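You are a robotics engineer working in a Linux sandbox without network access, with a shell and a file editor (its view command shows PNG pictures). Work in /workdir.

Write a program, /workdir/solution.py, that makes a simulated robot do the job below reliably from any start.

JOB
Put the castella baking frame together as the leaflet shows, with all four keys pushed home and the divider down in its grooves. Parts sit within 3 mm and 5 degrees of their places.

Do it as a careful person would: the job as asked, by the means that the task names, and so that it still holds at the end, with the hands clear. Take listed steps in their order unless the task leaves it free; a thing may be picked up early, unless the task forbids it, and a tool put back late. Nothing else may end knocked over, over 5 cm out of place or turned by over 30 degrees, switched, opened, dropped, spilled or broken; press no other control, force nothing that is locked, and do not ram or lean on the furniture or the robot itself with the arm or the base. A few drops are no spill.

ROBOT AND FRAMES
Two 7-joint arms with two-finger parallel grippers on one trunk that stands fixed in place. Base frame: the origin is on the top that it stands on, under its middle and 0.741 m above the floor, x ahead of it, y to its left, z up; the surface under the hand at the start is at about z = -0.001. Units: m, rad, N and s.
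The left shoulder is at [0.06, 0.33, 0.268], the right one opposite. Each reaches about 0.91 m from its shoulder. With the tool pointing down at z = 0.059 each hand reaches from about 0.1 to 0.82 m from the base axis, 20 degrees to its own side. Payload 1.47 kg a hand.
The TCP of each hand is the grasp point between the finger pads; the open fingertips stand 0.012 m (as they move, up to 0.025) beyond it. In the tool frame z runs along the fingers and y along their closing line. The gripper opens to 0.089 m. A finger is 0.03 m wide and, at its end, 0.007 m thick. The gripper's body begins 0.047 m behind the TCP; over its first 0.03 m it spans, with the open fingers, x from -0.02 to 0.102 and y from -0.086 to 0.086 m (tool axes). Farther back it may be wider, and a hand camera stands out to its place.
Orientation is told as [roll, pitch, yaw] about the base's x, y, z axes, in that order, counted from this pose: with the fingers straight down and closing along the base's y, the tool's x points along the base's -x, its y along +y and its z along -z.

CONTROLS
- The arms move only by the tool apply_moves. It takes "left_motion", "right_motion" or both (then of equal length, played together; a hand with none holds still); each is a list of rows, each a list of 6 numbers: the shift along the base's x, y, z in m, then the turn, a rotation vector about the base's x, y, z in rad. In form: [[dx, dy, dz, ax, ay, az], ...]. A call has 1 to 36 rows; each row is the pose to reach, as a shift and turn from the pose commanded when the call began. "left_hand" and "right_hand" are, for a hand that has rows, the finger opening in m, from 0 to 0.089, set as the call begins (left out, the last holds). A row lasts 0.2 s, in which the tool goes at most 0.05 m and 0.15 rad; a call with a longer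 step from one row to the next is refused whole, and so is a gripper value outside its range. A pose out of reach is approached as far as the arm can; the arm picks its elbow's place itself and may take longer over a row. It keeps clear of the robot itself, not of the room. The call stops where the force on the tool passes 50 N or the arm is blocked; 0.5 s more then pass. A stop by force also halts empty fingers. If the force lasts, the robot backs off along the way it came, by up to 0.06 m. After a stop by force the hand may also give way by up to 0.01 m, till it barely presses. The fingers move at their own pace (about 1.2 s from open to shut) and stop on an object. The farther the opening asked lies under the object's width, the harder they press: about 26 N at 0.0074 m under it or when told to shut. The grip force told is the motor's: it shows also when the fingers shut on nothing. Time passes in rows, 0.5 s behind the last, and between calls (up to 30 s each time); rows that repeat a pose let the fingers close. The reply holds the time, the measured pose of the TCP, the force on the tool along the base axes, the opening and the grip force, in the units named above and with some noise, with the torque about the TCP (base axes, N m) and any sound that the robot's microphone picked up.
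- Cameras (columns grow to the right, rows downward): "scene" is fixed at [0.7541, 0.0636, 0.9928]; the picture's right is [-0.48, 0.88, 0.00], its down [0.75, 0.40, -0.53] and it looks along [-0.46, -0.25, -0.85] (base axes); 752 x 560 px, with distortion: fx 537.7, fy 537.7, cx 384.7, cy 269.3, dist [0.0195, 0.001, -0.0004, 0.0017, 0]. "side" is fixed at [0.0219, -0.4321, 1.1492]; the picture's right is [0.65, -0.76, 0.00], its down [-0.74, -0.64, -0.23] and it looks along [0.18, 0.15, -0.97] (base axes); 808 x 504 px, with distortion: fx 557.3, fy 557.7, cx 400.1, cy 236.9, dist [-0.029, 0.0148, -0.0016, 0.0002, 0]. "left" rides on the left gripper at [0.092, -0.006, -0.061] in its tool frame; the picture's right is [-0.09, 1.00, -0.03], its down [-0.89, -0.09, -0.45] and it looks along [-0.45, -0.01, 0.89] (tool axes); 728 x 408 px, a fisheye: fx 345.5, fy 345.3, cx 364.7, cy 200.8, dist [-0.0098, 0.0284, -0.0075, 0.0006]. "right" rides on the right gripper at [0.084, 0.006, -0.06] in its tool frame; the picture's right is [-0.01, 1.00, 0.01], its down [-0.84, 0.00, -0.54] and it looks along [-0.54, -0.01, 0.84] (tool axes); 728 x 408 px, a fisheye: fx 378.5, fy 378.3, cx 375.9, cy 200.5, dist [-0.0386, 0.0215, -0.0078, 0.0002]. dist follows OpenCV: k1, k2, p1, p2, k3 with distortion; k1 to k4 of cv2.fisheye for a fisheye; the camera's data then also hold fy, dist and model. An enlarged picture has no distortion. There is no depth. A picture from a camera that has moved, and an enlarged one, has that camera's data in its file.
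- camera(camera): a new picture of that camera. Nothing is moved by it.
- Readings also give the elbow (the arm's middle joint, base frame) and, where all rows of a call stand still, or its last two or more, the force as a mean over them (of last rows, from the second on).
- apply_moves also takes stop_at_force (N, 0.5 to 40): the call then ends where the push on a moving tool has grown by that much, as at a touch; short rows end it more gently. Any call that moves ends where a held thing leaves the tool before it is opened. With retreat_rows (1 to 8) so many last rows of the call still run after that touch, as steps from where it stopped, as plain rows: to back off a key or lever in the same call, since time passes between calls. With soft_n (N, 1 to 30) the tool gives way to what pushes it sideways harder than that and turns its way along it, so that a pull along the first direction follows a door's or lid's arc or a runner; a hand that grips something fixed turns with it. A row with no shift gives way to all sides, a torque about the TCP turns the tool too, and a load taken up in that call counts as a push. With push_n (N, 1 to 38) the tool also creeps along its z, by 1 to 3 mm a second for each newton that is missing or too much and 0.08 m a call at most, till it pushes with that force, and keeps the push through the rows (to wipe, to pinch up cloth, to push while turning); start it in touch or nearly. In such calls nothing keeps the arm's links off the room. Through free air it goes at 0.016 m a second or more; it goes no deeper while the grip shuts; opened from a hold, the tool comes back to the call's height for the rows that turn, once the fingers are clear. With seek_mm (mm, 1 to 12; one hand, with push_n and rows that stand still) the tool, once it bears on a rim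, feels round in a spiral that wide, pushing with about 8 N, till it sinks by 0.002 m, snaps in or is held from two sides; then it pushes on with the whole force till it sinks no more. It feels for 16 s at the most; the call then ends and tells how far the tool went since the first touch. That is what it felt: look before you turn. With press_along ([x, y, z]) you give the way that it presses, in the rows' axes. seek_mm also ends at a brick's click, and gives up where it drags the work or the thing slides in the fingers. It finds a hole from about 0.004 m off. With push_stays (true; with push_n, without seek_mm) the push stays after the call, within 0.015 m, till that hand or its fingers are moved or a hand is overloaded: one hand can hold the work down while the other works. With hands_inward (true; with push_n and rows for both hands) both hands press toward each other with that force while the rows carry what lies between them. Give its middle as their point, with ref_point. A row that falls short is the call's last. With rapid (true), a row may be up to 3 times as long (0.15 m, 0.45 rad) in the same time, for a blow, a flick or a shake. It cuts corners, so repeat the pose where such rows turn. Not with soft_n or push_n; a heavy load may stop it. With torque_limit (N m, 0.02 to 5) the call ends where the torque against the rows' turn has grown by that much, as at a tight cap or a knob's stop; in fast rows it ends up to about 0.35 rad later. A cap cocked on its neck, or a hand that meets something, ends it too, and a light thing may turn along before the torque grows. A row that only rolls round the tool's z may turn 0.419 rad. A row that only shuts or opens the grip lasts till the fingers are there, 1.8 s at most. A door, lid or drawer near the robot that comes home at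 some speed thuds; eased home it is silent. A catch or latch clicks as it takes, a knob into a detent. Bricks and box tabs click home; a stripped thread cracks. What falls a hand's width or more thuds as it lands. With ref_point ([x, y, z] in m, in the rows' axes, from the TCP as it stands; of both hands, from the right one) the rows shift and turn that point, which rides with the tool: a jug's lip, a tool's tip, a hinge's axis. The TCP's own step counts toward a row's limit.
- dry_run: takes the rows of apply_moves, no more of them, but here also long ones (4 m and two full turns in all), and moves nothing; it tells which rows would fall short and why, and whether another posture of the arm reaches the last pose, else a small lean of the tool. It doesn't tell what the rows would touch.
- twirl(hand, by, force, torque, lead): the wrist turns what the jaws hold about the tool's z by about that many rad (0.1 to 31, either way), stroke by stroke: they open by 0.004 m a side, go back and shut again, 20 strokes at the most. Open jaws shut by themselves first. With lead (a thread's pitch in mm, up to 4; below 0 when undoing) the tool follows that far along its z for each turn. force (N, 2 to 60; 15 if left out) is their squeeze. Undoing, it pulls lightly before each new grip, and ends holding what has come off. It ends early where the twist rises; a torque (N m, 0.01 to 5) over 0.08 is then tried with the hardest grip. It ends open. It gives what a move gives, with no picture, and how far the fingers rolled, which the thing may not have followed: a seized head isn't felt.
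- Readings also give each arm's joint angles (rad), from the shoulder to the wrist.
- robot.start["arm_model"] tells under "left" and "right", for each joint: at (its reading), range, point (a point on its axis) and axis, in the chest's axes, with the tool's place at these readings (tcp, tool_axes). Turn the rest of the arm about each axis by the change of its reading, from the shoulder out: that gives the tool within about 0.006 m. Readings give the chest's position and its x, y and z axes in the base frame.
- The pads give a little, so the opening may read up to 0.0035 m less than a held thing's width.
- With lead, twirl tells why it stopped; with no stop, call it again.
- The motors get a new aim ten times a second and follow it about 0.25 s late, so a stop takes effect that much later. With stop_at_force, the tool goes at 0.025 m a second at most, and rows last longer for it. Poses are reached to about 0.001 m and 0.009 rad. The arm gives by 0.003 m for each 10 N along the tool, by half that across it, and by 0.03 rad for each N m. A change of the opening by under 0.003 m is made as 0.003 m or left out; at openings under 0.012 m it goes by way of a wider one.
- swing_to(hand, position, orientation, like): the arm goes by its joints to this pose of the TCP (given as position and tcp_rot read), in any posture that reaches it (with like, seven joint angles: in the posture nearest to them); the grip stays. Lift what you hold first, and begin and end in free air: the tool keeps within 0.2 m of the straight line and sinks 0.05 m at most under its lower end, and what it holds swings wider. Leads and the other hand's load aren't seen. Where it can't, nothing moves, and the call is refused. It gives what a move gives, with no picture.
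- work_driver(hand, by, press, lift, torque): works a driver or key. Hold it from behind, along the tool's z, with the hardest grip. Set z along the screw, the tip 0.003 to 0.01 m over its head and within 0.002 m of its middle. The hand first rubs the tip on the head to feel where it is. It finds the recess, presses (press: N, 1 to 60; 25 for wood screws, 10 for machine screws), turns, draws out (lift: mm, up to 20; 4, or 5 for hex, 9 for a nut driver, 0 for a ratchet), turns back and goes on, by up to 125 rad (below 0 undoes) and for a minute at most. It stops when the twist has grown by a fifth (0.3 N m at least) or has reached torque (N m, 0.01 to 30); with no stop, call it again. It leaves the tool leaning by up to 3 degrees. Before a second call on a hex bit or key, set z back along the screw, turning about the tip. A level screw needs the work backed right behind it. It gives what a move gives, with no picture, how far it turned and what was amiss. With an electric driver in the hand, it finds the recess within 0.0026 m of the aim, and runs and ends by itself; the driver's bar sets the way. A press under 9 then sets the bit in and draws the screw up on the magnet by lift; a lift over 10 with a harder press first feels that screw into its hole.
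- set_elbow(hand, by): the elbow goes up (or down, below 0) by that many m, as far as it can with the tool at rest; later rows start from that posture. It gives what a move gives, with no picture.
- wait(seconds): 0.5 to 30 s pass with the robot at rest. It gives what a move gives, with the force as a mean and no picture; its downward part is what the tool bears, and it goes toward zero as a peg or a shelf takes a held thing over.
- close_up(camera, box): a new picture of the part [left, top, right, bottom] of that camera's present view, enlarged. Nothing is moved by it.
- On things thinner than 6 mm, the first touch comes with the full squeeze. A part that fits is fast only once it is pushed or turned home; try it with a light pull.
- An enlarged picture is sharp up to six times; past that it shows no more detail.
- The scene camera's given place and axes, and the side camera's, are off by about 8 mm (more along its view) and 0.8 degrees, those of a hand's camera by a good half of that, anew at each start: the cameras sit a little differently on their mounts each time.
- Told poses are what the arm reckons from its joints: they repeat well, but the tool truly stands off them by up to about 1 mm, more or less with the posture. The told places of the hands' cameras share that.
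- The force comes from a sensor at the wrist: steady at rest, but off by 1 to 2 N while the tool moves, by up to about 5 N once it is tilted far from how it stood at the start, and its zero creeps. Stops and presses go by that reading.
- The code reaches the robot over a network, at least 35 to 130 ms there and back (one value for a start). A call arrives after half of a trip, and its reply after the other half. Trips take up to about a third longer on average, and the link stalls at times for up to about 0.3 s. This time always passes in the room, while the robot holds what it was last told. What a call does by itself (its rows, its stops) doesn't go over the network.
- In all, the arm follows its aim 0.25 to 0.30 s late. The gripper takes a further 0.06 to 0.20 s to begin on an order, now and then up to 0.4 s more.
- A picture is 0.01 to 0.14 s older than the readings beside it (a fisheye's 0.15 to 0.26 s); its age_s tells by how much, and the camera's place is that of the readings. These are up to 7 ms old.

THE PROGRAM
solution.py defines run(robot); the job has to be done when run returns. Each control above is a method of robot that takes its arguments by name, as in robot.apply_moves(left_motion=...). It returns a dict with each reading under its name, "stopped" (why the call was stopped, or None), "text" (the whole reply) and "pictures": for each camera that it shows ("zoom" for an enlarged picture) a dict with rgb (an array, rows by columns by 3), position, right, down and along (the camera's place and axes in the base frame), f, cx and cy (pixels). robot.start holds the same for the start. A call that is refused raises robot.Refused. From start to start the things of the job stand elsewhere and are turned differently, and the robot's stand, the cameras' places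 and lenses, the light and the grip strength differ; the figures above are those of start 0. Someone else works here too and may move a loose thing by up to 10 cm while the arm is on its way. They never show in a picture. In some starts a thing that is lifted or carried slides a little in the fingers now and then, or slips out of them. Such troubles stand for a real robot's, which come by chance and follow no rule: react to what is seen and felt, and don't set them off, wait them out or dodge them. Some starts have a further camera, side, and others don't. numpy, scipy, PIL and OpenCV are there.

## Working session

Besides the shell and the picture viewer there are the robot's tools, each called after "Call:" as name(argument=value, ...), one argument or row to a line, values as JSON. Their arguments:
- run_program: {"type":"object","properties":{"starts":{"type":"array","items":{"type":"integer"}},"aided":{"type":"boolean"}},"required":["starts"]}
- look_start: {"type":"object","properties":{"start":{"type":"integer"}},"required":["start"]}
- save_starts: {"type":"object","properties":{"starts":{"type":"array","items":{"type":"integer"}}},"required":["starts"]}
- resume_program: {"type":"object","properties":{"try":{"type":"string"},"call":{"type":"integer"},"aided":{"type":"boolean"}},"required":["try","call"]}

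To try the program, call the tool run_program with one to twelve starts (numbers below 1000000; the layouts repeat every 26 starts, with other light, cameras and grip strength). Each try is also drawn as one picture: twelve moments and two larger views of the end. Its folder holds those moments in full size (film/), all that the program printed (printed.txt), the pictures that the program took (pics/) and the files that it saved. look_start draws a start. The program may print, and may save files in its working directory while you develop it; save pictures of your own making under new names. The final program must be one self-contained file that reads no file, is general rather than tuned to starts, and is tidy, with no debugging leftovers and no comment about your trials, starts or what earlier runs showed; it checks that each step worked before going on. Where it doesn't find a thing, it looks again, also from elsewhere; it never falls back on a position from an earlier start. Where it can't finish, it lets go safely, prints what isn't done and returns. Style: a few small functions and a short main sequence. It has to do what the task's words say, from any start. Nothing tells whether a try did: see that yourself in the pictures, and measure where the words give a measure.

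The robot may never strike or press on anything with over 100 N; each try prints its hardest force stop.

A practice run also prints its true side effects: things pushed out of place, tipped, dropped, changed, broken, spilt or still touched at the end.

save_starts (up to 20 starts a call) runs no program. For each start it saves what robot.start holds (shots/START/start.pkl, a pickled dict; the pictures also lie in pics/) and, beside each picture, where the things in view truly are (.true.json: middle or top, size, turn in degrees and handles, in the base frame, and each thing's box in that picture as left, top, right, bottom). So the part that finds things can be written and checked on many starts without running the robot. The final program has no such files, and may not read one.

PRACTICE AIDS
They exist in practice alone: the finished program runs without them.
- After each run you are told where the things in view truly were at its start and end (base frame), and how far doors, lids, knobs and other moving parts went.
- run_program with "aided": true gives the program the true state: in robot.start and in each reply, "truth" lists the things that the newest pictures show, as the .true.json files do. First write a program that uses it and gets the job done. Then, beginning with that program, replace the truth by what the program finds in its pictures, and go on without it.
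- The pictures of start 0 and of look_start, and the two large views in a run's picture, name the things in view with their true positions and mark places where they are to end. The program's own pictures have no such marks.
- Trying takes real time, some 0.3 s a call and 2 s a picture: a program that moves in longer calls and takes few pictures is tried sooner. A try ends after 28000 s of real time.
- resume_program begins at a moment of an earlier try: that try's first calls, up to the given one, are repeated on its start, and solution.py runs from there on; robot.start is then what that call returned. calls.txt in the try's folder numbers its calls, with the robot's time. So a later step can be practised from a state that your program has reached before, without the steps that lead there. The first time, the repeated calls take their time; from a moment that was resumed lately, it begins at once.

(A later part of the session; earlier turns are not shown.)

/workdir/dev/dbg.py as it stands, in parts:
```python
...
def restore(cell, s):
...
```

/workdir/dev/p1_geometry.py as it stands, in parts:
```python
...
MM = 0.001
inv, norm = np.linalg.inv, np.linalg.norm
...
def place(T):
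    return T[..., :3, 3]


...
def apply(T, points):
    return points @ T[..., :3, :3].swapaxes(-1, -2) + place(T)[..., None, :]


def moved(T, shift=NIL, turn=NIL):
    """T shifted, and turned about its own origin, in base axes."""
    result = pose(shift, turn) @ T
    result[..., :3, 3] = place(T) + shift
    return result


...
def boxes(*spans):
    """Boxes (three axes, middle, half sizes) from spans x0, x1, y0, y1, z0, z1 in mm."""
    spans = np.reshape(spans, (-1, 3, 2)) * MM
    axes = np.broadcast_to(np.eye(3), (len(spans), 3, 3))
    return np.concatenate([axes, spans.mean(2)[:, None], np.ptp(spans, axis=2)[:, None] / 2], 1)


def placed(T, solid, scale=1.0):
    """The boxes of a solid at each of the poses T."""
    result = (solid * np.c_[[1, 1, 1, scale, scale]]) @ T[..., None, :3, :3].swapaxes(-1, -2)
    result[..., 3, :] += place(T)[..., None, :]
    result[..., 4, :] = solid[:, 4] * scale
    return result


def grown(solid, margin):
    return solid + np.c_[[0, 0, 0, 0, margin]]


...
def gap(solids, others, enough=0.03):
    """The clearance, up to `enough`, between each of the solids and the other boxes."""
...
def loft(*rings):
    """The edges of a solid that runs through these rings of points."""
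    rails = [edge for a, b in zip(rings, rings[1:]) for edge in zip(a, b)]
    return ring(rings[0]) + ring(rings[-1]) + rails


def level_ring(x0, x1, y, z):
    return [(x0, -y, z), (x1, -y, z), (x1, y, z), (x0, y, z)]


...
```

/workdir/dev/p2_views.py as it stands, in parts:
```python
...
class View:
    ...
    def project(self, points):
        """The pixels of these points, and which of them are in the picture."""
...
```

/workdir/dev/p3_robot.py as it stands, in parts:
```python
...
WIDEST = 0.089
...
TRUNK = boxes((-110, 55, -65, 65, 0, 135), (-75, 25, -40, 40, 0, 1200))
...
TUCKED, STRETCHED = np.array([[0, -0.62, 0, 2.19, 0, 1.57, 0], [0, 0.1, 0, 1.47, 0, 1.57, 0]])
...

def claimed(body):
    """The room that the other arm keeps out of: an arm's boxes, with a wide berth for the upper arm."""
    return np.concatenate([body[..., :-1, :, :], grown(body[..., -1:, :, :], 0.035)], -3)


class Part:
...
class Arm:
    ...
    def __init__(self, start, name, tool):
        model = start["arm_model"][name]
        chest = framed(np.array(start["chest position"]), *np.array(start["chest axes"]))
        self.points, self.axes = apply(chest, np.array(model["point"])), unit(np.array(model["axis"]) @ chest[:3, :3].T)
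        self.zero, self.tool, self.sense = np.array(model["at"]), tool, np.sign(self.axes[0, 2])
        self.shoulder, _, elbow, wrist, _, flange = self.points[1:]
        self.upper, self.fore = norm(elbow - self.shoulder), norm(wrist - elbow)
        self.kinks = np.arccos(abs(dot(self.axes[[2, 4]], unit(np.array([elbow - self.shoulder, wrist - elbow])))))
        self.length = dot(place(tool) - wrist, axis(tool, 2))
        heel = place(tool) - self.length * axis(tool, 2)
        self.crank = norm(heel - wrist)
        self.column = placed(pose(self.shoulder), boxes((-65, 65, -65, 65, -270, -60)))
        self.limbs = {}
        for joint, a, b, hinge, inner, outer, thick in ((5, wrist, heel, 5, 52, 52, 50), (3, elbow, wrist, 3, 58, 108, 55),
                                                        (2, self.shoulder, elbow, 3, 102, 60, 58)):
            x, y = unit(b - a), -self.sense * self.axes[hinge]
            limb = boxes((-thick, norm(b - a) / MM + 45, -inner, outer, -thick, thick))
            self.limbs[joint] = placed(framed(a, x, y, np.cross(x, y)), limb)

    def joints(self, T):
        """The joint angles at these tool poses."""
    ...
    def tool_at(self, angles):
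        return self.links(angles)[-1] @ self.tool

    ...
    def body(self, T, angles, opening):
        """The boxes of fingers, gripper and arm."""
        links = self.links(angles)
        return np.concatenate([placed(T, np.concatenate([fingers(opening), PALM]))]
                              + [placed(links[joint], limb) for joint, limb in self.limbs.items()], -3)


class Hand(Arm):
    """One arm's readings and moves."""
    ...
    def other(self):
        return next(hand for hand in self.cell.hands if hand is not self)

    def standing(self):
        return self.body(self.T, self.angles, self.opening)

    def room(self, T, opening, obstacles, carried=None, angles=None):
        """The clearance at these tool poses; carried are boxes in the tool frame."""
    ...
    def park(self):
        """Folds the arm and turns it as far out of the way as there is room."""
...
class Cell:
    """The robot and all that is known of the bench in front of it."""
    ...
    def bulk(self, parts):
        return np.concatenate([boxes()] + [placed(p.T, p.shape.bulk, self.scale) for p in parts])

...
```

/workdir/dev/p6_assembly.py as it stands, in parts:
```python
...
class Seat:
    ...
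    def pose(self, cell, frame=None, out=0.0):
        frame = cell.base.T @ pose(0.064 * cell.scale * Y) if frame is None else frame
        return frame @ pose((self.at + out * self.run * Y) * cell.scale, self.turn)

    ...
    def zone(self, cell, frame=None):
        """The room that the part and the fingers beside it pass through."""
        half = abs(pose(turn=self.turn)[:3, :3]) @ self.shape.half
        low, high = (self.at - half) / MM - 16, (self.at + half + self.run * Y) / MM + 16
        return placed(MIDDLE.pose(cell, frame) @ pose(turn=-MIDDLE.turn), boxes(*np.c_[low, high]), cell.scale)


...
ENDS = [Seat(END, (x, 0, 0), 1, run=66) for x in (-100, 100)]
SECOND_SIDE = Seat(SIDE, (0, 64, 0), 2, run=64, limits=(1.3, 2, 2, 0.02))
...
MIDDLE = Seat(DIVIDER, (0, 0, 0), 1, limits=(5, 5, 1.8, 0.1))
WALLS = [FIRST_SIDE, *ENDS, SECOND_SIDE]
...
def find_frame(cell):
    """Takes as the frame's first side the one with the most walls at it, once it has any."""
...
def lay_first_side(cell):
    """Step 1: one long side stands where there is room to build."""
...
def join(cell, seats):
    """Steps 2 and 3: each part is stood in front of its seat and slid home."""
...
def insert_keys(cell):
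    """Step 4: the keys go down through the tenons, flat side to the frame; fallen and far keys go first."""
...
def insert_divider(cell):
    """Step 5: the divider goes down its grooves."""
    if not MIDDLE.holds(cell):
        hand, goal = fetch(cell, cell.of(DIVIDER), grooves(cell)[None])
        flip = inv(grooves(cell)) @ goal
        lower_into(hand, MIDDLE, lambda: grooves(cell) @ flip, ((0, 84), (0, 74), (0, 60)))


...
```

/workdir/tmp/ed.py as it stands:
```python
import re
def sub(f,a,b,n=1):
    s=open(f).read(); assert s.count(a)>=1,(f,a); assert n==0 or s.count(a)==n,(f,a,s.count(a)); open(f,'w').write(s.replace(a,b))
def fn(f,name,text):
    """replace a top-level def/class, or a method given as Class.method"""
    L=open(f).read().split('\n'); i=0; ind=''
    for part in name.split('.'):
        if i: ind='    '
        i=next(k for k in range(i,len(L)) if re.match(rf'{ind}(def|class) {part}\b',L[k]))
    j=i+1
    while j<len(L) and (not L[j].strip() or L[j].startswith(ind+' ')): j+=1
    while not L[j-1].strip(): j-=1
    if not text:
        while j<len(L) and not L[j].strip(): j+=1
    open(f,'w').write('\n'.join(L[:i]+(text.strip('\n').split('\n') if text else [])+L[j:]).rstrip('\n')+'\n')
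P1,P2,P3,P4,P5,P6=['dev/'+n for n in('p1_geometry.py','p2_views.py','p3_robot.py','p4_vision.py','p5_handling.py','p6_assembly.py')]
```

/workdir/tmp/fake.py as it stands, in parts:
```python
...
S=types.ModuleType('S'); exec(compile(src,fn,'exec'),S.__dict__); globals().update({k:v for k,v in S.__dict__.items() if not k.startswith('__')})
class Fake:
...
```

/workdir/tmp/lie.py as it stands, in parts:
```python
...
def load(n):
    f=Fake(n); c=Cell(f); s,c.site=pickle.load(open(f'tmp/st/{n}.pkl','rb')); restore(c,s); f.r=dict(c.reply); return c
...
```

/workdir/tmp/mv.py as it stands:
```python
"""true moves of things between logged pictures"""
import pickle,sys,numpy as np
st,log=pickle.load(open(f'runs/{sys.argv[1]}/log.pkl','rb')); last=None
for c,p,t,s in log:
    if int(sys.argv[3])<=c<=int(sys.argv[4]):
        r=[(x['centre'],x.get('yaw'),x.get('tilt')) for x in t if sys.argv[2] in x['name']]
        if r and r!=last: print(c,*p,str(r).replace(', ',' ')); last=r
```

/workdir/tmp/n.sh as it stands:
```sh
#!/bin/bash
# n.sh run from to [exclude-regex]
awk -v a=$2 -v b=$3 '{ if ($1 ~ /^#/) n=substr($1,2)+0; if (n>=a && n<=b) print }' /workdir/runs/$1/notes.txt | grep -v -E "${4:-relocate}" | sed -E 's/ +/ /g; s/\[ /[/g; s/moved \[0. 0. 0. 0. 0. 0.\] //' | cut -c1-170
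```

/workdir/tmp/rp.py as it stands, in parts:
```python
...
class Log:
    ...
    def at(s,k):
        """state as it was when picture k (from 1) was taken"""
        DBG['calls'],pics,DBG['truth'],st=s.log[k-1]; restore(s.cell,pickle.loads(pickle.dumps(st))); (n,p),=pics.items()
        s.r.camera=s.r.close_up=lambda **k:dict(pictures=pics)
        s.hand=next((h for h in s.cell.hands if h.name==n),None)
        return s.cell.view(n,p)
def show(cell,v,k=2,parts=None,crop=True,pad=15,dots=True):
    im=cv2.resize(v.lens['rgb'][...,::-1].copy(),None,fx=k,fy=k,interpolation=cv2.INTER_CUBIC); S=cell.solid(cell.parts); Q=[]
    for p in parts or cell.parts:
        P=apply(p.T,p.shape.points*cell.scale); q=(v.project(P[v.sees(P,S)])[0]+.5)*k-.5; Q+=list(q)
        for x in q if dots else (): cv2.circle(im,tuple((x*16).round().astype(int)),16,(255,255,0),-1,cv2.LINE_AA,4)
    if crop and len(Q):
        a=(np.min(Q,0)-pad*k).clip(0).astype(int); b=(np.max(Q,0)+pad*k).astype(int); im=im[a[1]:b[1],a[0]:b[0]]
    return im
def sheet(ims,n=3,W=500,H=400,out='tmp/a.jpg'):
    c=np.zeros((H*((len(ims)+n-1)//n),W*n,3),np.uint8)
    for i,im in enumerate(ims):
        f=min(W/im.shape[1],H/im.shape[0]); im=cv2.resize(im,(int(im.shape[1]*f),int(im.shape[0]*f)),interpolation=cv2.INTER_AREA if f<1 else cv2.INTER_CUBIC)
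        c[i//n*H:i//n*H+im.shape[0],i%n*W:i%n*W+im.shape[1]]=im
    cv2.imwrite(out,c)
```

Call:
run_program(
  starts=[7,9,10,11,6,3],
  aided=true,
)

```text
start 7: the program ran to its end; ended at 891 s after 460 calls; force stops 0; side effects: none; picture: runs/021_start7/film.png
truly, at the start (base frame, m): long frame side middle [0.491, -0.199, 0.036], turned 3.0 degrees; short frame end middle [0.276, -0.152, 0.036], turned -16.0 degrees; long frame side middle [0.83, -0.316, 0.036], turned 111.0 degrees; loaf divider middle [0.238, -0.137, 0.036], turned 152.0 degrees; frame key middle [0.09, -0.207, 0.05], turned -20.0 degrees; frame key middle [0.109, -0.154, 0.05], turned -20.0 degrees; short frame end middle [0.493, -0.282, 0.036], turned -67.0 degrees; frame key middle [0.128, -0.1, 0.05], turned -20.0 degrees; frame key middle [0.147, -0.047, 0.05], turned -20.0 degrees; leaflet middle [0.383, -0.445, 0.124], turned 165.0 degrees; green prep board middle [0.486, -0.177, -0.003], turned 167.0 degrees; bag sealer power button middle [0.289, -0.832, 0.131], slid to -0.0 (shut 0.0, open 0.004)
truly, at the end (base frame, m): long frame side middle [0.438, -0.032, 0.036], turned 166.0 degrees; short frame end middle [0.332, -0.068, 0.036], turned -14.0 degrees; long frame side middle [0.871, -0.276, 0.012], turned 122.0 degrees; loaf divider middle [0.238, -0.137, 0.036], turned 152.0 degrees; frame key middle [0.09, -0.207, 0.05], turned -20.0 degrees; frame key middle [0.109, -0.154, 0.05], turned -20.0 degrees; short frame end middle [0.515, -0.113, 0.036], turned 166.0 degrees; frame key middle [0.128, -0.1, 0.05], turned -20.0 degrees; frame key middle [0.147, -0.047, 0.05], turned -20.0 degrees; leaflet middle [0.383, -0.445, 0.124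], turned 165.0 degrees; bag sealer power button middle [0.289, -0.832, 0.131], slid to -0.0 (shut 0.0, open 0.004); open biscuit bag middle [0.059, -0.735, 0.111], turned -122.0 degrees; bag sealer arm middle [0.282, -0.968, 0.25], turned to -0.0 degrees (shut 0.0, open 24.0)
truly, parts that move: bag sealer power button slides from 0 (shut) to 4 (open) mm: -0 at the start, -0 to -0 on the way, -0 at the end; bag sealer arm turns from 0 (shut) to 24 (open) degrees: -0 at the start, -0 to -0 on the way, -0 at the end
Setback: there is no way to get the long side to its place.
Setback: there is no way to get the long side to its place.
Setback: there is no way to get the long side to its place.
Setback: there is no way to get the long side to its place.
Setback: there is no way to get the long side to its place.
Setback: there is no way to get the long side to its place.
Setback: there is no way to get the long side to its place.
Setback: there is no way to get the long side to its place.
Setback: there is no way to get the long side to its place.
Setback: there is no way to get the long side to its place.
Setback: there is no way to get the long side to its place.
Setback: there is no way to get the long side to its place.
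Setback: there is no way to get the long side to its place.
Not in place: long side, key, key, key, key, divider.
calls 460 pictures 161 real 1319 cpu 186

start 9: the program ran to its end; ended at 677 s after 392 calls; force stops 0; side effects: none; picture: runs/021_start9/film.png
truly, at the start (base frame, m): long frame side middle [0.478, 0.069, 0.045], turned 50.0 degrees; short frame end middle [0.35, -0.002, 0.045], turned -6.0 degrees; long frame side middle [0.886, 0.057, 0.045], turned 21.0 degrees; loaf divider middle [0.276, -0.027, 0.045], turned 14.0 degrees; frame key middle [0.193, -0.123, 0.06], turned 40.0 degrees; frame key middle [0.188, -0.078, 0.06], turned 33.0 degrees; short frame end middle [0.694, 0.106, 0.045], turned 3.0 degrees; frame key middle [0.156, -0.028, 0.06], turned 33.0 degrees; frame key middle [0.124, 0.021, 0.06], turned 33.0 degrees; leaflet middle [0.582, -0.197, 0.132], turned -166.0 degrees; green prep board middle [0.51, 0.074, 0.005], turned -166.0 degrees; key holder middle [0.174, -0.056, 0.035], turned 33.0 degrees
truly, at the end (base frame, m): long frame side middle [0.5, 0.043, 0.045], turned 104.0 degrees; short frame end middle [0.462, -0.067, 0.045], turned 104.0 degrees; long frame side middle [0.378, 0.013, 0.045], turned -76.0 degrees; loaf divider middle [0.44, 0.029, 0.045], turned 104.0 degrees; frame key middle [0.498, 0.143, 0.062], turned -77.0 degrees; frame key middle [0.381, -0.087, 0.062], turned 103.0 degrees; short frame end middle [0.416, 0.123, 0.045], turned -76.0 degrees; frame key middle [0.335, 0.103, 0.062], turned 103.0 degrees; frame key middle [0.543, -0.047, 0.062], turned -77.0 degrees; open biscuit bag middle [0.446, -0.615, 0.12], turned -60.0 degrees; leaflet middle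 [0.582, -0.197, 0.132], turned -166.0 degrees; bag sealer power button middle [0.653, -0.592, 0.139], slid to -0.0 (shut 0.0, open 0.004); open biscuit bag middle [0.45, -0.729, 0.12], turned -76.0 degrees
truly, parts that move: bag sealer power button slides from 0 (shut) to 4 (open) mm: -0 at the start, -0 to -0 on the way, -0 at the end
Setback: a long side slipped out of the right hand.
The frame is together.
calls 392 pictures 98 real 1085 cpu 84

start 10: the program ran to its end; ended at 617 s after 367 calls; force stops 0; side effects: none; picture: runs/021_start10/film.png
truly, at the start (base frame, m): long frame side middle [0.492, -0.209, 0.041], turned -179.0 degrees; short frame end middle [0.383, -0.124, 0.041], turned 107.0 degrees; long frame side middle [0.838, -0.155, 0.041], turned -177.0 degrees; loaf divider middle [0.236, -0.07, 0.041], turned -176.0 degrees; frame key middle [0.174, -0.17, 0.056], turned 5.0 degrees; frame key middle [0.168, -0.108, 0.056], turned 5.0 degrees; short frame end middle [0.623, -0.086, 0.041], turned -100.0 degrees; frame key middle [0.163, -0.047, 0.056], turned 5.0 degrees; frame key middle [0.158, 0.014, 0.056], turned 5.0 degrees; leaflet middle [0.484, -0.35, 0.126], turned 178.0 degrees; green prep board middle [0.509, -0.07, -0.001], turned 178.0 degrees; key holder middle [0.166, -0.081, 0.029], turned 5.0 degrees
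truly, at the end (base frame, m): long frame side middle [0.418, 0.058, 0.041], turned 178.0 degrees; short frame end middle [0.313, -0.003, 0.041], turned 178.0 degrees; long frame side middle [0.412, -0.073, 0.041], turned -2.0 degrees; loaf divider middle [0.415, -0.007, 0.041], turned -3.0 degrees; frame key middle [0.513, -0.098, 0.058], turned 177.0 degrees; frame key middle [0.317, 0.083, 0.058], turned -2.0 degrees; short frame end middle [0.516, -0.011, 0.041], turned -2.0 degrees; frame key middle [0.309, -0.09, 0.058], turned 177.0 degrees; frame key middle [0.52, 0.075, 0.058], turned -3.0 degrees; leaflet middle [0.484, -0.35, 0.126], turned 178.0 degrees; open biscuit bag middle [0.248, -0.724, 0.114], turned -98.0 degrees; bag sealer power button middle [0.46, -0.749, 0.133], slid to -0.0 (shut 0.0, open 0.004)
truly, parts that move: bag sealer power button slides from 0 (shut) to 4 (open) mm: -0 at the start, -0 to -0 on the way, -0 at the end
The frame is together.
calls 367 pictures 89 real 975 cpu 78

start 11: the program ran to its end; ended at 632 s after 353 calls; force stops 0; side effects: none; picture: runs/021_start11/film.png
truly, at the start (base frame, m): long frame side middle [0.62, -0.166, 0.042], turned -114.0 degrees; short frame end middle [0.32, -0.124, 0.042], turned 3.0 degrees; long frame side middle [0.852, -0.242, 0.042], turned 97.0 degrees; loaf divider middle [0.272, -0.139, 0.042], turned -8.0 degrees; frame key middle [0.17, -0.199, 0.057], turned -10.0 degrees; frame key middle [0.164, -0.14, 0.057], turned -12.0 degrees; short frame end middle [0.573, -0.184, 0.042], turned -23.0 degrees; frame key middle [0.177, -0.08, 0.057], turned -12.0 degrees; frame key middle [0.19, -0.019, 0.057], turned -12.0 degrees; leaflet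 middle [0.48, -0.421, 0.127], turned 170.0 degrees; green prep board middle [0.531, -0.146, 0.0], turned 170.0 degrees; key holder middle [0.169, -0.113, 0.031], turned -12.0 degrees; bag sealer power button middle [0.383, -0.81, 0.134], slid to -0.0 (shut 0.0, open 0.004)
truly, at the end (base frame, m): long frame side middle [0.453, -0.127, 0.042], turned -11.0 degrees; short frame end middle [0.365, -0.043, 0.042], turned -11.0 degrees; long frame side middle [0.477, 0.003, 0.042], turned 169.0 degrees; loaf divider middle [0.465, -0.062, 0.042], turned -10.0 degrees; frame key middle [0.549, -0.166, 0.059], turned 170.0 degrees; frame key middle [0.38, 0.042, 0.059], turned -11.0 degrees; short frame end middle [0.564, -0.081, 0.042], turned 170.0 degrees; frame key middle [0.349, -0.128, 0.059], turned 169.0 degrees; frame key middle [0.58, 0.004, 0.059], turned -10.0 degrees; leaflet middle [0.48, -0.421, 0.127], turned 170.0 degrees; open biscuit bag middle [0.154, -0.748, 0.116], turned 93.0 degrees; bag sealer power button middle [0.383, -0.81, 0.134], slid to -0.0 (shut 0.0, open 0.004)
truly, parts that move: bag sealer power button slides from 0 (shut) to 4 (open) mm: -0 at the start, -0 to -0 on the way, -0 at the end
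Setback: a divider slipped out of the left hand.
The frame is together.
calls 353 pictures 86 real 974 cpu 74

start 6: the program ran to its end; ended at 886 s after 445 calls; force stops 0; side effects: none; picture: runs/021_start6/film.png
truly, at the start (base frame, m): long frame side middle [0.474, 0.322, 0.04], turned -174.0 degrees; short frame end middle [0.55, 0.232, 0.04], turned 135.0 degrees; long frame side middle [0.144, 0.157, 0.04], turned -125.0 degrees; loaf divider middle [0.706, 0.264, 0.04], turned 15.0 degrees; frame key middle [0.752, 0.39, 0.055], turned -171.0 degrees; frame key middle [0.762, 0.33, 0.055], turned -171.0 degrees; short frame end middle [0.326, 0.129, 0.04], turned 125.0 degrees; frame key middle [0.772, 0.269, 0.055], turned -171.0 degrees; frame key middle [0.781, 0.209, 0.055], turned -176.0 degrees; leaflet middle [0.385, 0.448, 0.125], turned 15.0 degrees; green prep board middle [0.458, 0.177, -0.001], turned 15.0 degrees
truly, at the end (base frame, m): long frame side middle [0.474, 0.322, 0.04], turned -174.0 degrees; short frame end middle [0.55, 0.232, 0.04], turned 135.0 degrees; long frame side middle [0.404, 0.014, 0.04], turned 16.0 degrees; loaf divider middle [0.706, 0.264, 0.04], turned 15.0 degrees; frame key middle [0.752, 0.39, 0.055], turned -171.0 degrees; frame key middle [0.762, 0.33, 0.055], turned -171.0 degrees; short frame end middle [0.326, 0.129, 0.04], turned 125.0 degrees; frame key middle [0.772, 0.269, 0.055], turned -171.0 degrees; frame key middle [0.781, 0.209, 0.055], turned -176.0 degrees; green prep board middle [0.458, 0.177, -0.001], turned 15.0 degrees
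Setback: the right hand has no clear way.
Setback: the right hand has no clear way.
Setback: the right hand has no clear way.
Setback: the right hand has no clear way.
Setback: the right hand has no clear way.
Setback: the right hand has no clear way.
Setback: the right hand has no clear way.
Setback: the right hand has no clear way.
Setback: the right hand has no clear way.
Setback: the right hand has no clear way.
Setback: the right hand has no clear way.
Setback: the right hand has no clear way.
Setback: the right hand has no clear way.
Not in place: short end, short end, long side, key, key, key, key, divider.
calls 445 pictures 154 real 1187 cpu 244

start 3: the program ran to its end; ended at 597 s after 329 calls; force stops 0; side effects: none; picture: runs/021_start3/film.png
truly, at the start (base frame, m): long frame side middle [0.354, 0.206, 0.04], turned -2.0 degrees; short frame end middle [0.473, 0.001, 0.04], turned 10.0 degrees; long frame side middle [0.288, 0.578, 0.04], turned -133.0 degrees; loaf divider middle [0.362, -0.101, 0.04], turned -62.0 degrees; frame key middle [0.489, -0.167, 0.054], turned 93.0 degrees; frame key middle [0.43, -0.17, 0.054], turned 93.0 degrees; short frame end middle [0.31, 0.389, 0.04], turned 108.0 degrees; frame key middle [0.371, -0.173, 0.054], turned 93.0 degrees; frame key middle [0.313, -0.176, 0.054], turned 93.0 degrees; green prep board middle [0.324, 0.17, 0.0], turned -84.0 degrees; leaflet middle [0.602, 0.201, 0.127], turned -84.0 degrees; key holder middle [0.404, -0.171, 0.029], turned 93.0 degrees
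truly, at the end (base frame, m): long frame side middle [0.423, 0.077, 0.04], turned 96.0 degrees; short frame end middle [0.369, -0.026, 0.04], turned -84.0 degrees; long frame side middle [0.297, 0.065, 0.04], turned -84.0 degrees; loaf divider middle [0.359, 0.072, 0.04], turned -84.0 degrees; frame key middle [0.433, 0.176, 0.056], turned -84.0 degrees; frame key middle [0.452, -0.018, 0.056], turned -84.0 degrees; short frame end middle [0.35, 0.168, 0.04], turned -84.0 degrees; frame key middle [0.286, -0.033, 0.056], turned 96.0 degrees; frame key middle [0.268, 0.16, 0.056], turned 96.0 degrees
The frame is together.
calls 329 pictures 75 real 935 cpu 64
```

```bash
cd /workdir; python tmp/mv.py 021_start7 'long' 0 170 | head -12; bash tmp/n.sh 021_start7 0 165 'relocate|slid|look|grip|moved' | tail -22; echo; bash tmp/n.sh 021_start6 0 130 'relocate|slid|look|moved| key ' | tail -32
```

```text
3 left [([0.491 -0.199 0.036] 3.0 0) ([0.83 -0.316 0.036] 111.0 0)]
61 left [([0.438 -0.031 0.065] 167.0 0) ([0.83 -0.316 0.036] 111.0 0)]
71 right [([0.438 -0.032 0.036] 167.0 0) ([0.83 -0.316 0.036] 111.0 0)]
95 right [([0.438 -0.032 0.036] 166.0 0) ([0.83 -0.316 0.036] 111.0 0)]
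160 left [([0.438 -0.032 0.036] 166.0 0) ([0.871 -0.276 0.012] 122.0 90)]
#48 key 0.782 [-0.1 0.6 0.3 0.4 0. ]
#48 key 0.761 [0.1 0.2 -0.6 -1.2 0. ]
#48 key 0.767 [-0.1 1.2 0.4 1.4 0. ]
#48 site 1.5 20.3 [0.42 -0.09 0.04] [-0.23 -0.97 0. ]
#48 site 1.72 20.5 [0.4 -0.11 0.04] [0.97 -0.23 0. ]
#48 site 2.1 20.3 [0.48 -0.1 0.04] [-0.23 -0.97 0. ]
#48 site 2.11 20.3 [0.46 -0.13 0.04] [0.97 -0.23 0. ]
#48 lift long side left 1.72 0.035 [0. 0. 0.03] [0. 0. -1.]
#63 set down [0.16 -0.41 0.43 1.17 2.49 2.21]
#65 lift short end right 1.72 0.035 [0. 0. 0.03] [0. 0. -1.]
#80 set down [0.49 -0.53 0.5 0.8 0.26 -4.18]
#82 joint right 7.37 [0.03 0. 0.03] [-0.3 0. -0.96] [0. 0. 0.03] [0. 0. -1.]
#109 home [0.42 1.26 0. ]
#109 lift short end left 1.72 0.035 [0. 0. 0.03] [0. 0. -1.]
#123 set down [-0.24 -0.39 1.51 5.78 -2.02 1.05]
#125 joint right 7.29 [0.02 0. 0.03] [0. 0. -1.] [-0.01 0. 0.03] [0.3 0. -0.96]
#149 home [-0.48 0.39 0. ]
#149 lift long side right 3.61 0.0512 [0.01 0. 0.03] [-0.3 -0.17 -0.94]
#157 STOP swing_to stopped (right hand): the held thing left the tool; the commanded pose is now the measured one
#157 SOUND heard: thud
#157 SETBACK join set_down travel <genexpr> arrives swing take_reply check_load
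Setback: a long side slipped out of the right hand.

#32 found long side [0.47 0.32 0.04] [0. 0. 1.] 0.786
#32 found short end [0.55 0.23 0.04] [0. 0. 1.] 0.914
#32 found short end [0.32 0.13 0.04] [0. 0. 1.] 0.882
#32 found divider [0.7 0.27 0.04] [0. 0. 1.] 0.796
#56 site 1.35 22.7 [0.38 0.08 0.04] [-0.28 0.96 0. ]
#56 site 1.49 25.1 [0.33 0.06 0.04] [-0.28 0.96 0. ]
#56 site 1.62 22.1 [0.44 0.09 0.04] [-0.28 0.96 0. ]
#56 site 1.9 24.4 [0.27 0.04 0.04] [-0.28 0.96 0. ]
#56 lift long side right 4.18 0.0524 [-0.07 0. 0.03] [0. -0.18 -0.98]
#62 grip long side 0.0182 0.0182 [-0.1 -2.1 6.4]
#62 SETBACK lay_first_side set_down travel route
Setback: the right hand has no clear way.
#68 set down [0.07 -0.18 0.19 -1.06 2.51 0.83]
#97 site 1.35 22.8 [0.38 0.08 0.04] [-0.28 0.96 0. ]
#97 site 1.49 25.2 [0.33 0.06 0.04] [-0.28 0.96 0. ]
#97 site 1.62 22.2 [0.44 0.09 0.04] [-0.28 0.96 0. ]
#97 site 1.86 23.7 [0.35 0.11 0.04] [-0.28 0.96 0. ]
#97 lift long side left 2.25 0.0362 [0.01 0. 0.03] [-0.3 0. -0.96]
#105 grip long side 0.0182 0.0182 [0.5 -0.2 -0.6]
#110 set down [0.49 -0.82 0.47 -4.31 2.14 -0.46]
#112 lift short end right 2.84 0.0362 [-0.03 0. 0.03] [-0.3 0. -0.96]
#116 SETBACK join fetch lift take_up take travel route
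Setback: the right hand has no clear way.
```

```bash
cd /workdir; bash tmp/n.sh 021_start6 116 220 'relocate|slid|look|moved| key |sup' | tail -12; cat > tmp/cont.py <<'E'
"""usage: cont.py run call  - goes on kinematically from the state at the last picture up to that call"""
from fake import *
import glob
def state(run,call):
    start,log=pickle.load(open(f'runs/{run}/log.pkl','rb')); r=Fake(0); r.start=start
    st=[e for e in log if e[0]<=call][-1][3]; c=Cell(r); restore(c,st); r.r=dict(st['reply']); r.r['stopped']=None
    for h in c.hands:
        if h.load: h.width=h.opening; h.loose_width=h.opening+.018
    S.look=lambda *a,**k:None
    if c.base: c.site=np.concatenate([seat.zone(c) for seat in (*WALLS,MIDDLE)])
    return c
def rest(c):
    find_frame(c); lay_first_side(c); join(c,ENDS); join(c,[SECOND_SIDE]); insert_keys(c); insert_divider(c)
def explain(h,goal):
    c=h.cell; print(h.name,h.angles,h.joints(goal),place(h.aim),place(goal),h.other.angles)
    for rise in (0,.08,.15):
      first,last=h.joints(moved(h.aim,Z*rise)),h.joints(moved(goal,Z*rise))
      for tuck,share in ((0,.5),(1,.5),(-1,.5)):
        middle = first + share * (last - first)
        middle[1:6] += abs(tuck) * ((TUCKED if tuck > 0 else STRETCHED) - middle)[1:6]
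        A=np.r_[np.linspace(first,middle,8),np.linspace(middle,last,8)]
        B=h.body(h.tool_at(A),A,h.opening)
        if h.load: B=np.concatenate([B,placed(h.tool_at(A)@h.hold,h.load.shape.bulk,c.scale)],1)
        for nm,O in dict(leaf=c.furniture[:1],pillar=c.furniture[1:2],wall=c.furniture[2:],trunk=TRUNK,col=h.other.column,other=h.other.standing(),parts=c.bulk(p for p in c.parts if p is not h.load)).items():
            g=gap(B,O)
            if g.min()<.004: print(rise,tuck,share,nm,*(g/MM).round().astype(int),'box',gap(B[g.argmin()][:,None],O).argmin())
orig=Hand.travel
def travel(h,goal):
    try: return orig(h,goal)
    except Setback as e:
        print(e); explain(h,goal); sys.exit()
if __name__=='__main__':
    Hand.travel=travel
    rest(state(sys.argv[1],int(sys.argv[2])))
E
python tmp/cont.py 021_start6 143 | tail -30
```

```text
#172 site 1.62 22.3 [0.44 0.09 0.04] [-0.28 0.96 0. ]
#172 site 1.9 24.7 [0.27 0.04 0.04] [-0.28 0.96 0. ]
#172 lift short end right 2.1 0.0362 [0.02 0. 0.03] [0. 0. -1.]
#172 SETBACK join fetch lift take_up take travel route
Setback: the right hand has no clear way.
#201 site 0.352 23.4 [0.39 0.08 0.04] [-0.29 0.96 0. ]
#201 site 1.49 25.9 [0.33 0.06 0.04] [-0.28 0.96 0. ]
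#201 site 1.62 22.9 [0.44 0.09 0.04] [-0.28 0.96 0. ]
#201 site 1.9 24.8 [0.27 0.04 0.04] [-0.28 0.96 0. ]
#201 lift short end right 2.09 0.0362 [0.02 0. 0.03] [0. 0. -1.]
#201 SETBACK join fetch lift take_up take travel route
Setback: the right hand has no clear way.
#0 site 0.353 22.7 [0.38 0.08 0.04] [-0.28  0.96  0.  ]
#0 site 1.49 25.1 [0.33 0.06 0.04] [-0.28  0.96  0.  ]
#0 site 1.62 22.1 [0.44 0.09 0.04] [-0.28  0.96  0.  ]
#0 site 1.9 24.4 [0.27 0.04 0.04] [-0.28  0.96  0.  ]
#0 lift short end right 2.39 0.0362 [0.04 0.   0.03] [ 0.  0. -1.]
the right hand has no clear way
right [-0.98 -0.62 -0.01  2.19 -0.01  1.57  0.01] [1.08 0.19 0.   2.1  0.   0.85 0.47] [ 0.22 -0.58  0.37] [0.29 0.11 0.13] [ 0.58 -0.12  0.02  1.69  0.    1.57 -0.  ]
0 0 0.5 other 30 30 30 30 30 30 30 30 30 30 30 30 16 -35 -21 14 box 12
0 1 0.5 other 30 30 30 30 30 30 30 30 30 30 30 30 30 -13 -21 14 box 12
0 -1 0.5 other 30 30 30 30 30 30 30 30 30 30 30 30 -27 -46 -23 14 box 12
0.08 0 0.5 other 30 30 30 30 30 30 30 30 30 30 30 30 16 -29 -33 2 box 12
0.08 1 0.5 other 30 30 30 30 30 30 30 30 30 30 30 30 30 -10 -18 2 box 12
0.08 -1 0.5 other 30 30 30 30 30 30 30 30 30 30 30 30 -16 -53 -47 2 box 12
0.15 0 0.5 other 30 30 30 30 30 30 30 30 30 30 30 30 8 -29 -33 -14 box 12
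0.15 1 0.5 other 30 30 30 30 30 30 30 30 30 30 30 30 30 -4 -22 -14 box 10
0.15 -1 0.5 other 30 30 30 30 30 30 30 30 30 30 30 30 -10 -48 -44 -14 box 12
```

```bash
cd /workdir; cat > tmp/e.py <<'E'
from rp import *
L=Log('021_start6'); ims=[]
for k,e in enumerate(L.log):
    if 135<=e[0]<=145 and ('scene' in e[1] or 'side' in e[1]):
        v=L.at(k+1); c=L.cell; im=show(c,v,2,crop=False)
        for b in c.furniture:
            for a,bb in loft(level_ring(-1,1,1,-1),level_ring(-1,1,1,1)):
                P=b[3]+(np.linspace(a,bb,300)*b[4])@b[:3]; q,s=v.project(P)
                for x in q[s]: cv2.circle(im,tuple((x*2).astype(int)),1,(0,0,255),-1)
        ims.append(im)
sheet(ims,len(ims),800,560)
h=c.hands[0]
sweep, stretch, spin = np.meshgrid(np.arange(0.8, -1.1, -0.2), (0, 0.25, 0.5), (0, -2, -1, 1, 2), indexing="ij")
spots = h.tool_at(TUCKED + np.stack([sweep, stretch, 0 * spin, -stretch, 0 * spin, 0 * spin, spin], -1))
print((h.room(spots,WIDEST,boxes())/MM).round().astype(int).reshape(10,-1)); print(h.zero, inv(c.board)@pose(c.furniture[1,3]))
E
PYTHONPATH=$PYTHONPATH:tmp python tmp/e.py
```

```text
[[ -66  -66  -66  -66  -66  -46  -46  -46  -46  -46   20   20   20   19   19]
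 [ -46  -46  -46  -46  -46  -46  -46  -46  -46  -46    7    7    7    7    7]
 [ -29  -29  -29  -29  -29  -29  -29  -29  -29  -29   -2   -2   -2   -2   -2]
 [ -14  -14  -14  -14  -14  -14  -14  -14  -14  -14   -6   -5   -5   -6   -6]
 [  -3   -3   -3   -3   -3   -3   -3   -3   -3   -3   -3   -3   -3   -3   -3]
 [   3    3    3    3    3    3    3    3    3    3    3    3    3    3    3]
 [ -18  -18  -18  -18  -18  -18  -18  -18  -18  -18  -18  -18  -18  -18  -18]
 [ -62  -62  -62  -62  -62  -62  -62  -62  -62  -62  -62  -62  -62  -62  -62]
 [-107 -107 -107 -107 -107 -107 -107 -107 -107 -107 -107 -107 -107 -107 -107]
 [-146 -146 -146 -146 -146 -152 -152 -152 -152 -152 -152 -152 -152 -152 -152]]
[-0.89 -0.49  0.45  2.02  0.21  1.58  2.65] [[ 0.96  0.28  0.   -0.24]
 [-0.28  0.96  0.    0.49]
 [ 0.    0.    1.    0.75]
 [ 0.    0.    0.    1.  ]]
```

View /workdir/tmp/a.jpg

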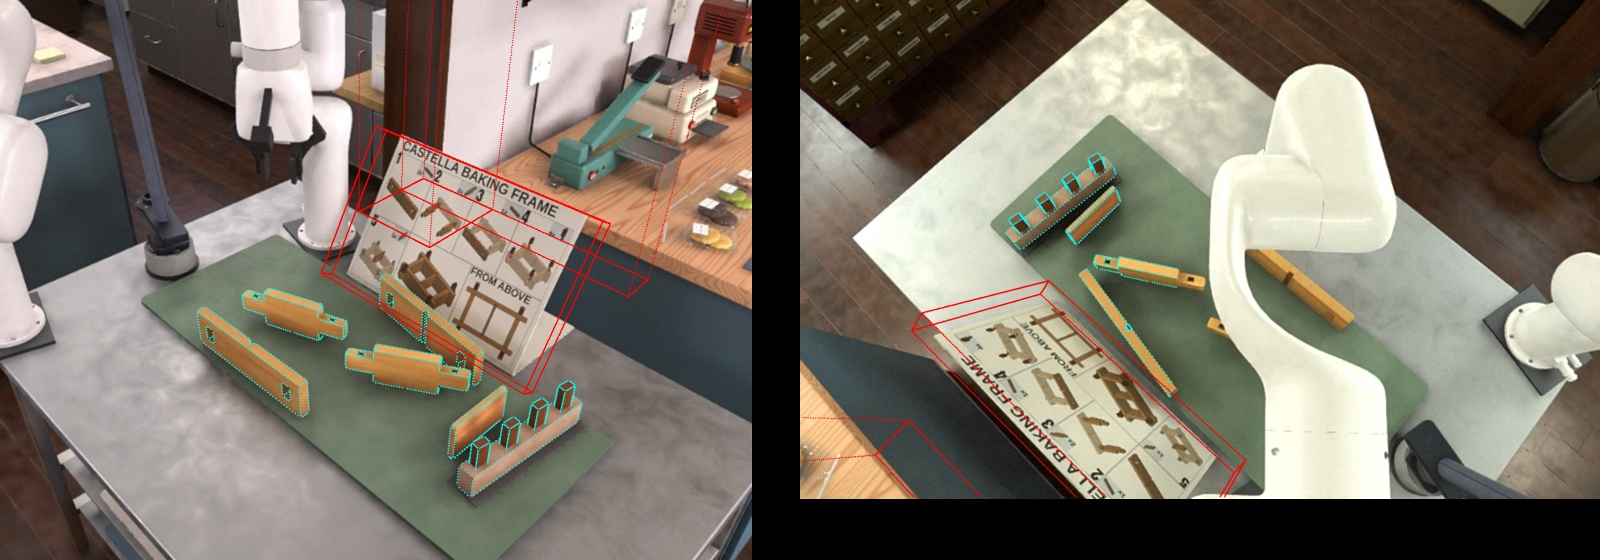

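```bash
cd /workdir; cat > tmp/e.py <<'E'
from rp import *
L=Log('021_start6'); L.at(20); c=L.cell; s=L.r.start
print(s['left_joint angles'],s['left_position'],s['left_elbow'],s['arm_model']['left']['at'])
h=c.hands[0]; print(h.shoulder, apply(inv(c.board),h.shoulder[None]), gap(c.arms_at_start[:15,None],c.furniture,.1))
print([ (e[0],np.round(e[3]['reply']['left_joint angles'][0],2)) for e in L.log[:20]])
ims=[s['pictures'][k]['rgb'][...,::-1] for k in ('scene','side')]; sheet(ims,2,800,560)
E
PYTHONPATH=$PYTHONPATH:tmp python tmp/e.py
```

```text
[-0.895, -0.494, 0.445, 2.018, 0.208, 1.58, 2.646] [0.3916, 0.4239, 0.3793] [0.0169, 0.2401, 0.5479] [-0.89448, -0.4948, 0.44558, 2.01778, 0.20717, 1.57952, 2.64609]
[0.06 0.33 0.27] [[-0.34  0.27  0.26]] [0.1  0.1  0.1  0.1  0.1  0.1  0.1  0.1  0.1  0.1  0.07 0.1  0.09 0.02 0.02]
[(5, np.float64(1.27)), (7, np.float64(1.05)), (9, np.float64(0.23)), (11, np.float64(0.53)), (13, np.float64(0.22)), (17, np.float64(0.56)), (19, np.float64(0.56)), (24, np.float64(0.56)), (26, np.float64(0.56)), (28, np.float64(0.56)), (31, np.float64(0.56)), (32, np.float64(0.56)), (36, np.float64(0.58)), (38, np.float64(0.66)), (40, np.float64(0.58)), (42, np.float64(0.45)), (48, np.float64(0.44)), (50, np.float64(0.44)), (54, np.float64(0.44)), (56, np.float64(0.44))]
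```

View /workdir/tmp/a.jpg

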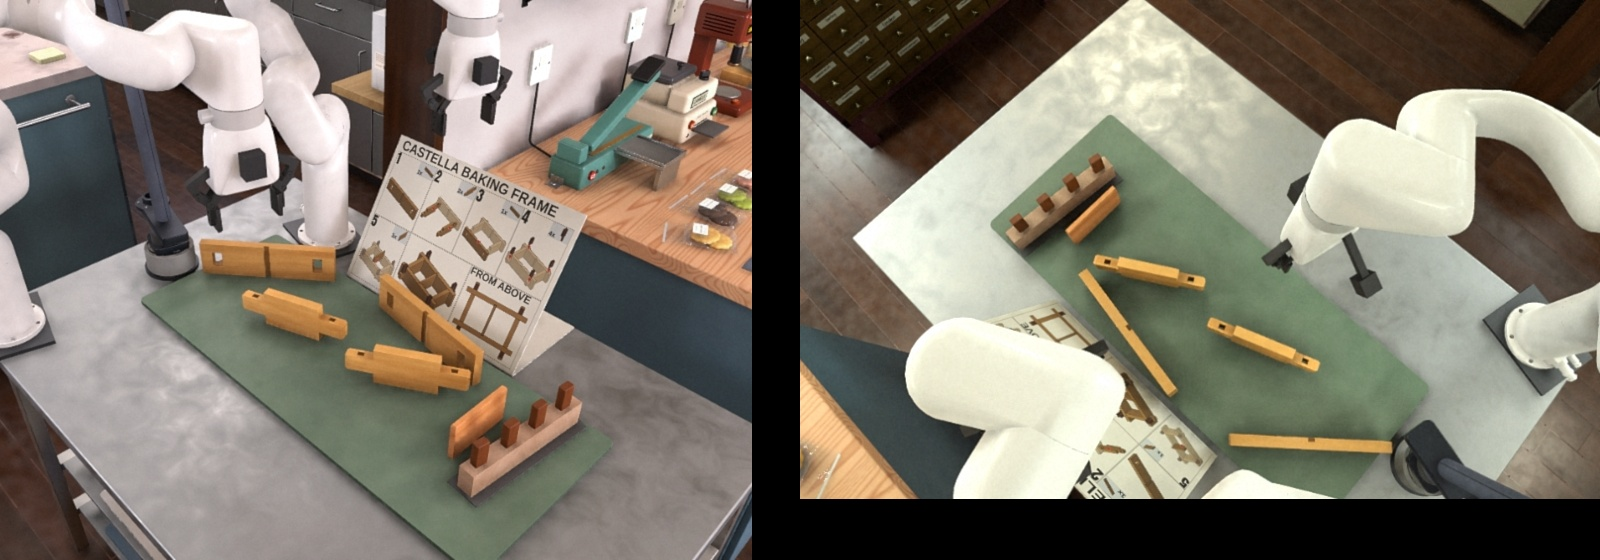

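```bash
cd /workdir; cat > tmp/e.py <<'E'
from ed import *
sub(P3,"(2, self.shoulder, elbow, 3, 102, 60, 58)","(2, self.shoulder, elbow, 3, 80, 60, 58)")
fn(P3,'claimed','''
def claimed(body):
    """The room that the other arm keeps out of: an arm's boxes, with a wide berth on the shoulder's bulging side."""
    return np.concatenate([body[:-1], placed(pose(-0.025 * body[-1, 1]), grown(body[-1:], 0.032))])
''')
E
PYTHONPATH=$PYTHONPATH:tmp python tmp/e.py; python tmp/cont.py 021_start6 143 | tail -3;  python tmp/cont.py 021_start6 97 | tail -3; grep -c . runs/021_start*/notes.txt; grep -E "REFUSED|ASTRAY|blocked|SOUND" runs/021_start*/notes.txt | cut -c1-200; grep -h " home " runs/021_start*/notes.txt | tr '\n' ' '
```

```text
0.15 0 0.5 other 30 30 30 30 30 30 30 30 30 30 30 30 8 -29 -33 -14 box 12
0.15 1 0.5 other 30 30 30 30 30 30 30 30 30 30 30 30 30 -4 -22 -14 box 10
0.15 -1 0.5 other 30 30 30 30 30 30 30 30 30 30 30 30 -10 -48 -44 -14 box 12
0.15 0 0.5 other 30 30 30 30 30 30 30 30 30 30 30 30 4 -39 -47 -5 box 12
0.15 1 0.5 other 30 30 30 30 30 30 30 30 30 30 30 30 30 -11 -36 -5 box 9
0.15 -1 0.5 other 30 30 30 30 30 30 30 30 30 30 30 27 -12 -58 -55 -5 box 12
runs/021_start10/notes.txt:371
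runs/021_start11/notes.txt:348
runs/021_start3/notes.txt:316
runs/021_start6/notes.txt:454
runs/021_start7/notes.txt:456
runs/021_start9/notes.txt:395
runs/021_start7/notes.txt:#157 SOUND heard: thud
#103 home [0.58 0.82 0.  ] #142 home [-0.2   0.56  0.  ] #184 home [-0.25  0.93  0.  ] #342 home [-0.2   0.71  0.  ] #102 home [-0.32  1.05  0.  ] #142 home [0.31 1.08 0.  ] #184 home [-0.22  0.82  0.  ] #105 home [-0.1   0.67  0.  ] #147 home [0.12 0.54 0.  ] #192 home [0.41 1.   0.  ] #109 home [0.42 1.26 0.  ] #149 home [-0.48  0.39  0.  ] #103 home [-0.21  0.82  0.  ] #144 home [-0.12  0.36  0.  ] #213 home [-0.97  1.    0.  ] #368 home [-0.21  0.67  0.  ] 
```

```bash
cd /workdir; cat > tmp/e.py <<'E'
from cont import *
c=state('021_start6',143); h=c.hands[0]
sweep, stretch = np.meshgrid(np.arange(0.8, -1.1, -0.2), (0, 0.25, 0.5,.75), indexing="ij"); z=0*sweep
A=TUCKED + np.stack([sweep, stretch, z, -stretch, z,z,z], -1)
print((h.room(h.tool_at(A),WIDEST,boxes())/MM).round().astype(int).T)
print(h.angles, h.other.angles)
h.park(); print(h.angles)
explain(h,h.tool_at(A[5,2]))
E
PYTHONPATH=$PYTHONPATH:tmp python tmp/e.py
```

```text
[[ -66  -46  -29  -14   -3    3  -18  -62 -107 -146]
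 [ -46  -46  -29  -14   -3    3  -18  -62 -107 -152]
 [  20    7   -2   -6   -3    3  -18  -62 -107 -152]
 [  20   18   17   17   16    7  -18  -62 -107 -152]]
[ 0.58 -0.12  0.02  1.69  0.    1.57 -0.  ] [-0.98 -0.62 -0.01  2.19 -0.01  1.57  0.01]
[ 0.58 -0.12  0.02  1.69  0.    1.57 -0.  ]
left [ 0.58 -0.12  0.02  1.69  0.    1.57 -0.  ] [-0.2  -0.12 -0.    1.69  0.    1.57  0.  ] [0.42 0.08 0.4 ] [0.49 0.42 0.4 ] [-0.98 -0.62 -0.01  2.19 -0.01  1.57  0.01]
0 0 0.5 pillar 7 4 1 -1 -2 -4 -5 -6 -6 -6 -6 -5 -2 0 2 3 box 13
0 1 0.5 leaf 23 22 21 20 19 17 16 15 15 11 7 2 7 13 19 24 box 14
0 1 0.5 pillar 7 -12 -28 -31 -26 -22 -18 -14 -14 -11 -8 -5 -2 0 2 3 box 13
0 -1 0.5 pillar 7 11 14 18 20 22 24 25 25 17 11 6 3 1 2 3 box 13
0.08 0 0.5 pillar 23 20 17 14 11 9 7 5 5 3 2 2 1 2 2 3 box 13
0.08 1 0.5 leaf 21 21 20 19 18 17 16 15 15 11 7 3 9 17 21 23 box 14
0.08 1 0.5 pillar 23 2 -17 -31 -26 -22 -18 -14 -14 -11 -8 -5 -2 0 2 3 box 13
0.08 -1 0.5 pillar 23 22 22 22 23 26 25 25 25 18 13 9 6 4 3 3 box 13
0.15 1 0.5 pillar 16 20 13 -12 -26 -22 -18 -14 -14 -11 -8 -5 -2 0 6 8 box 13
```

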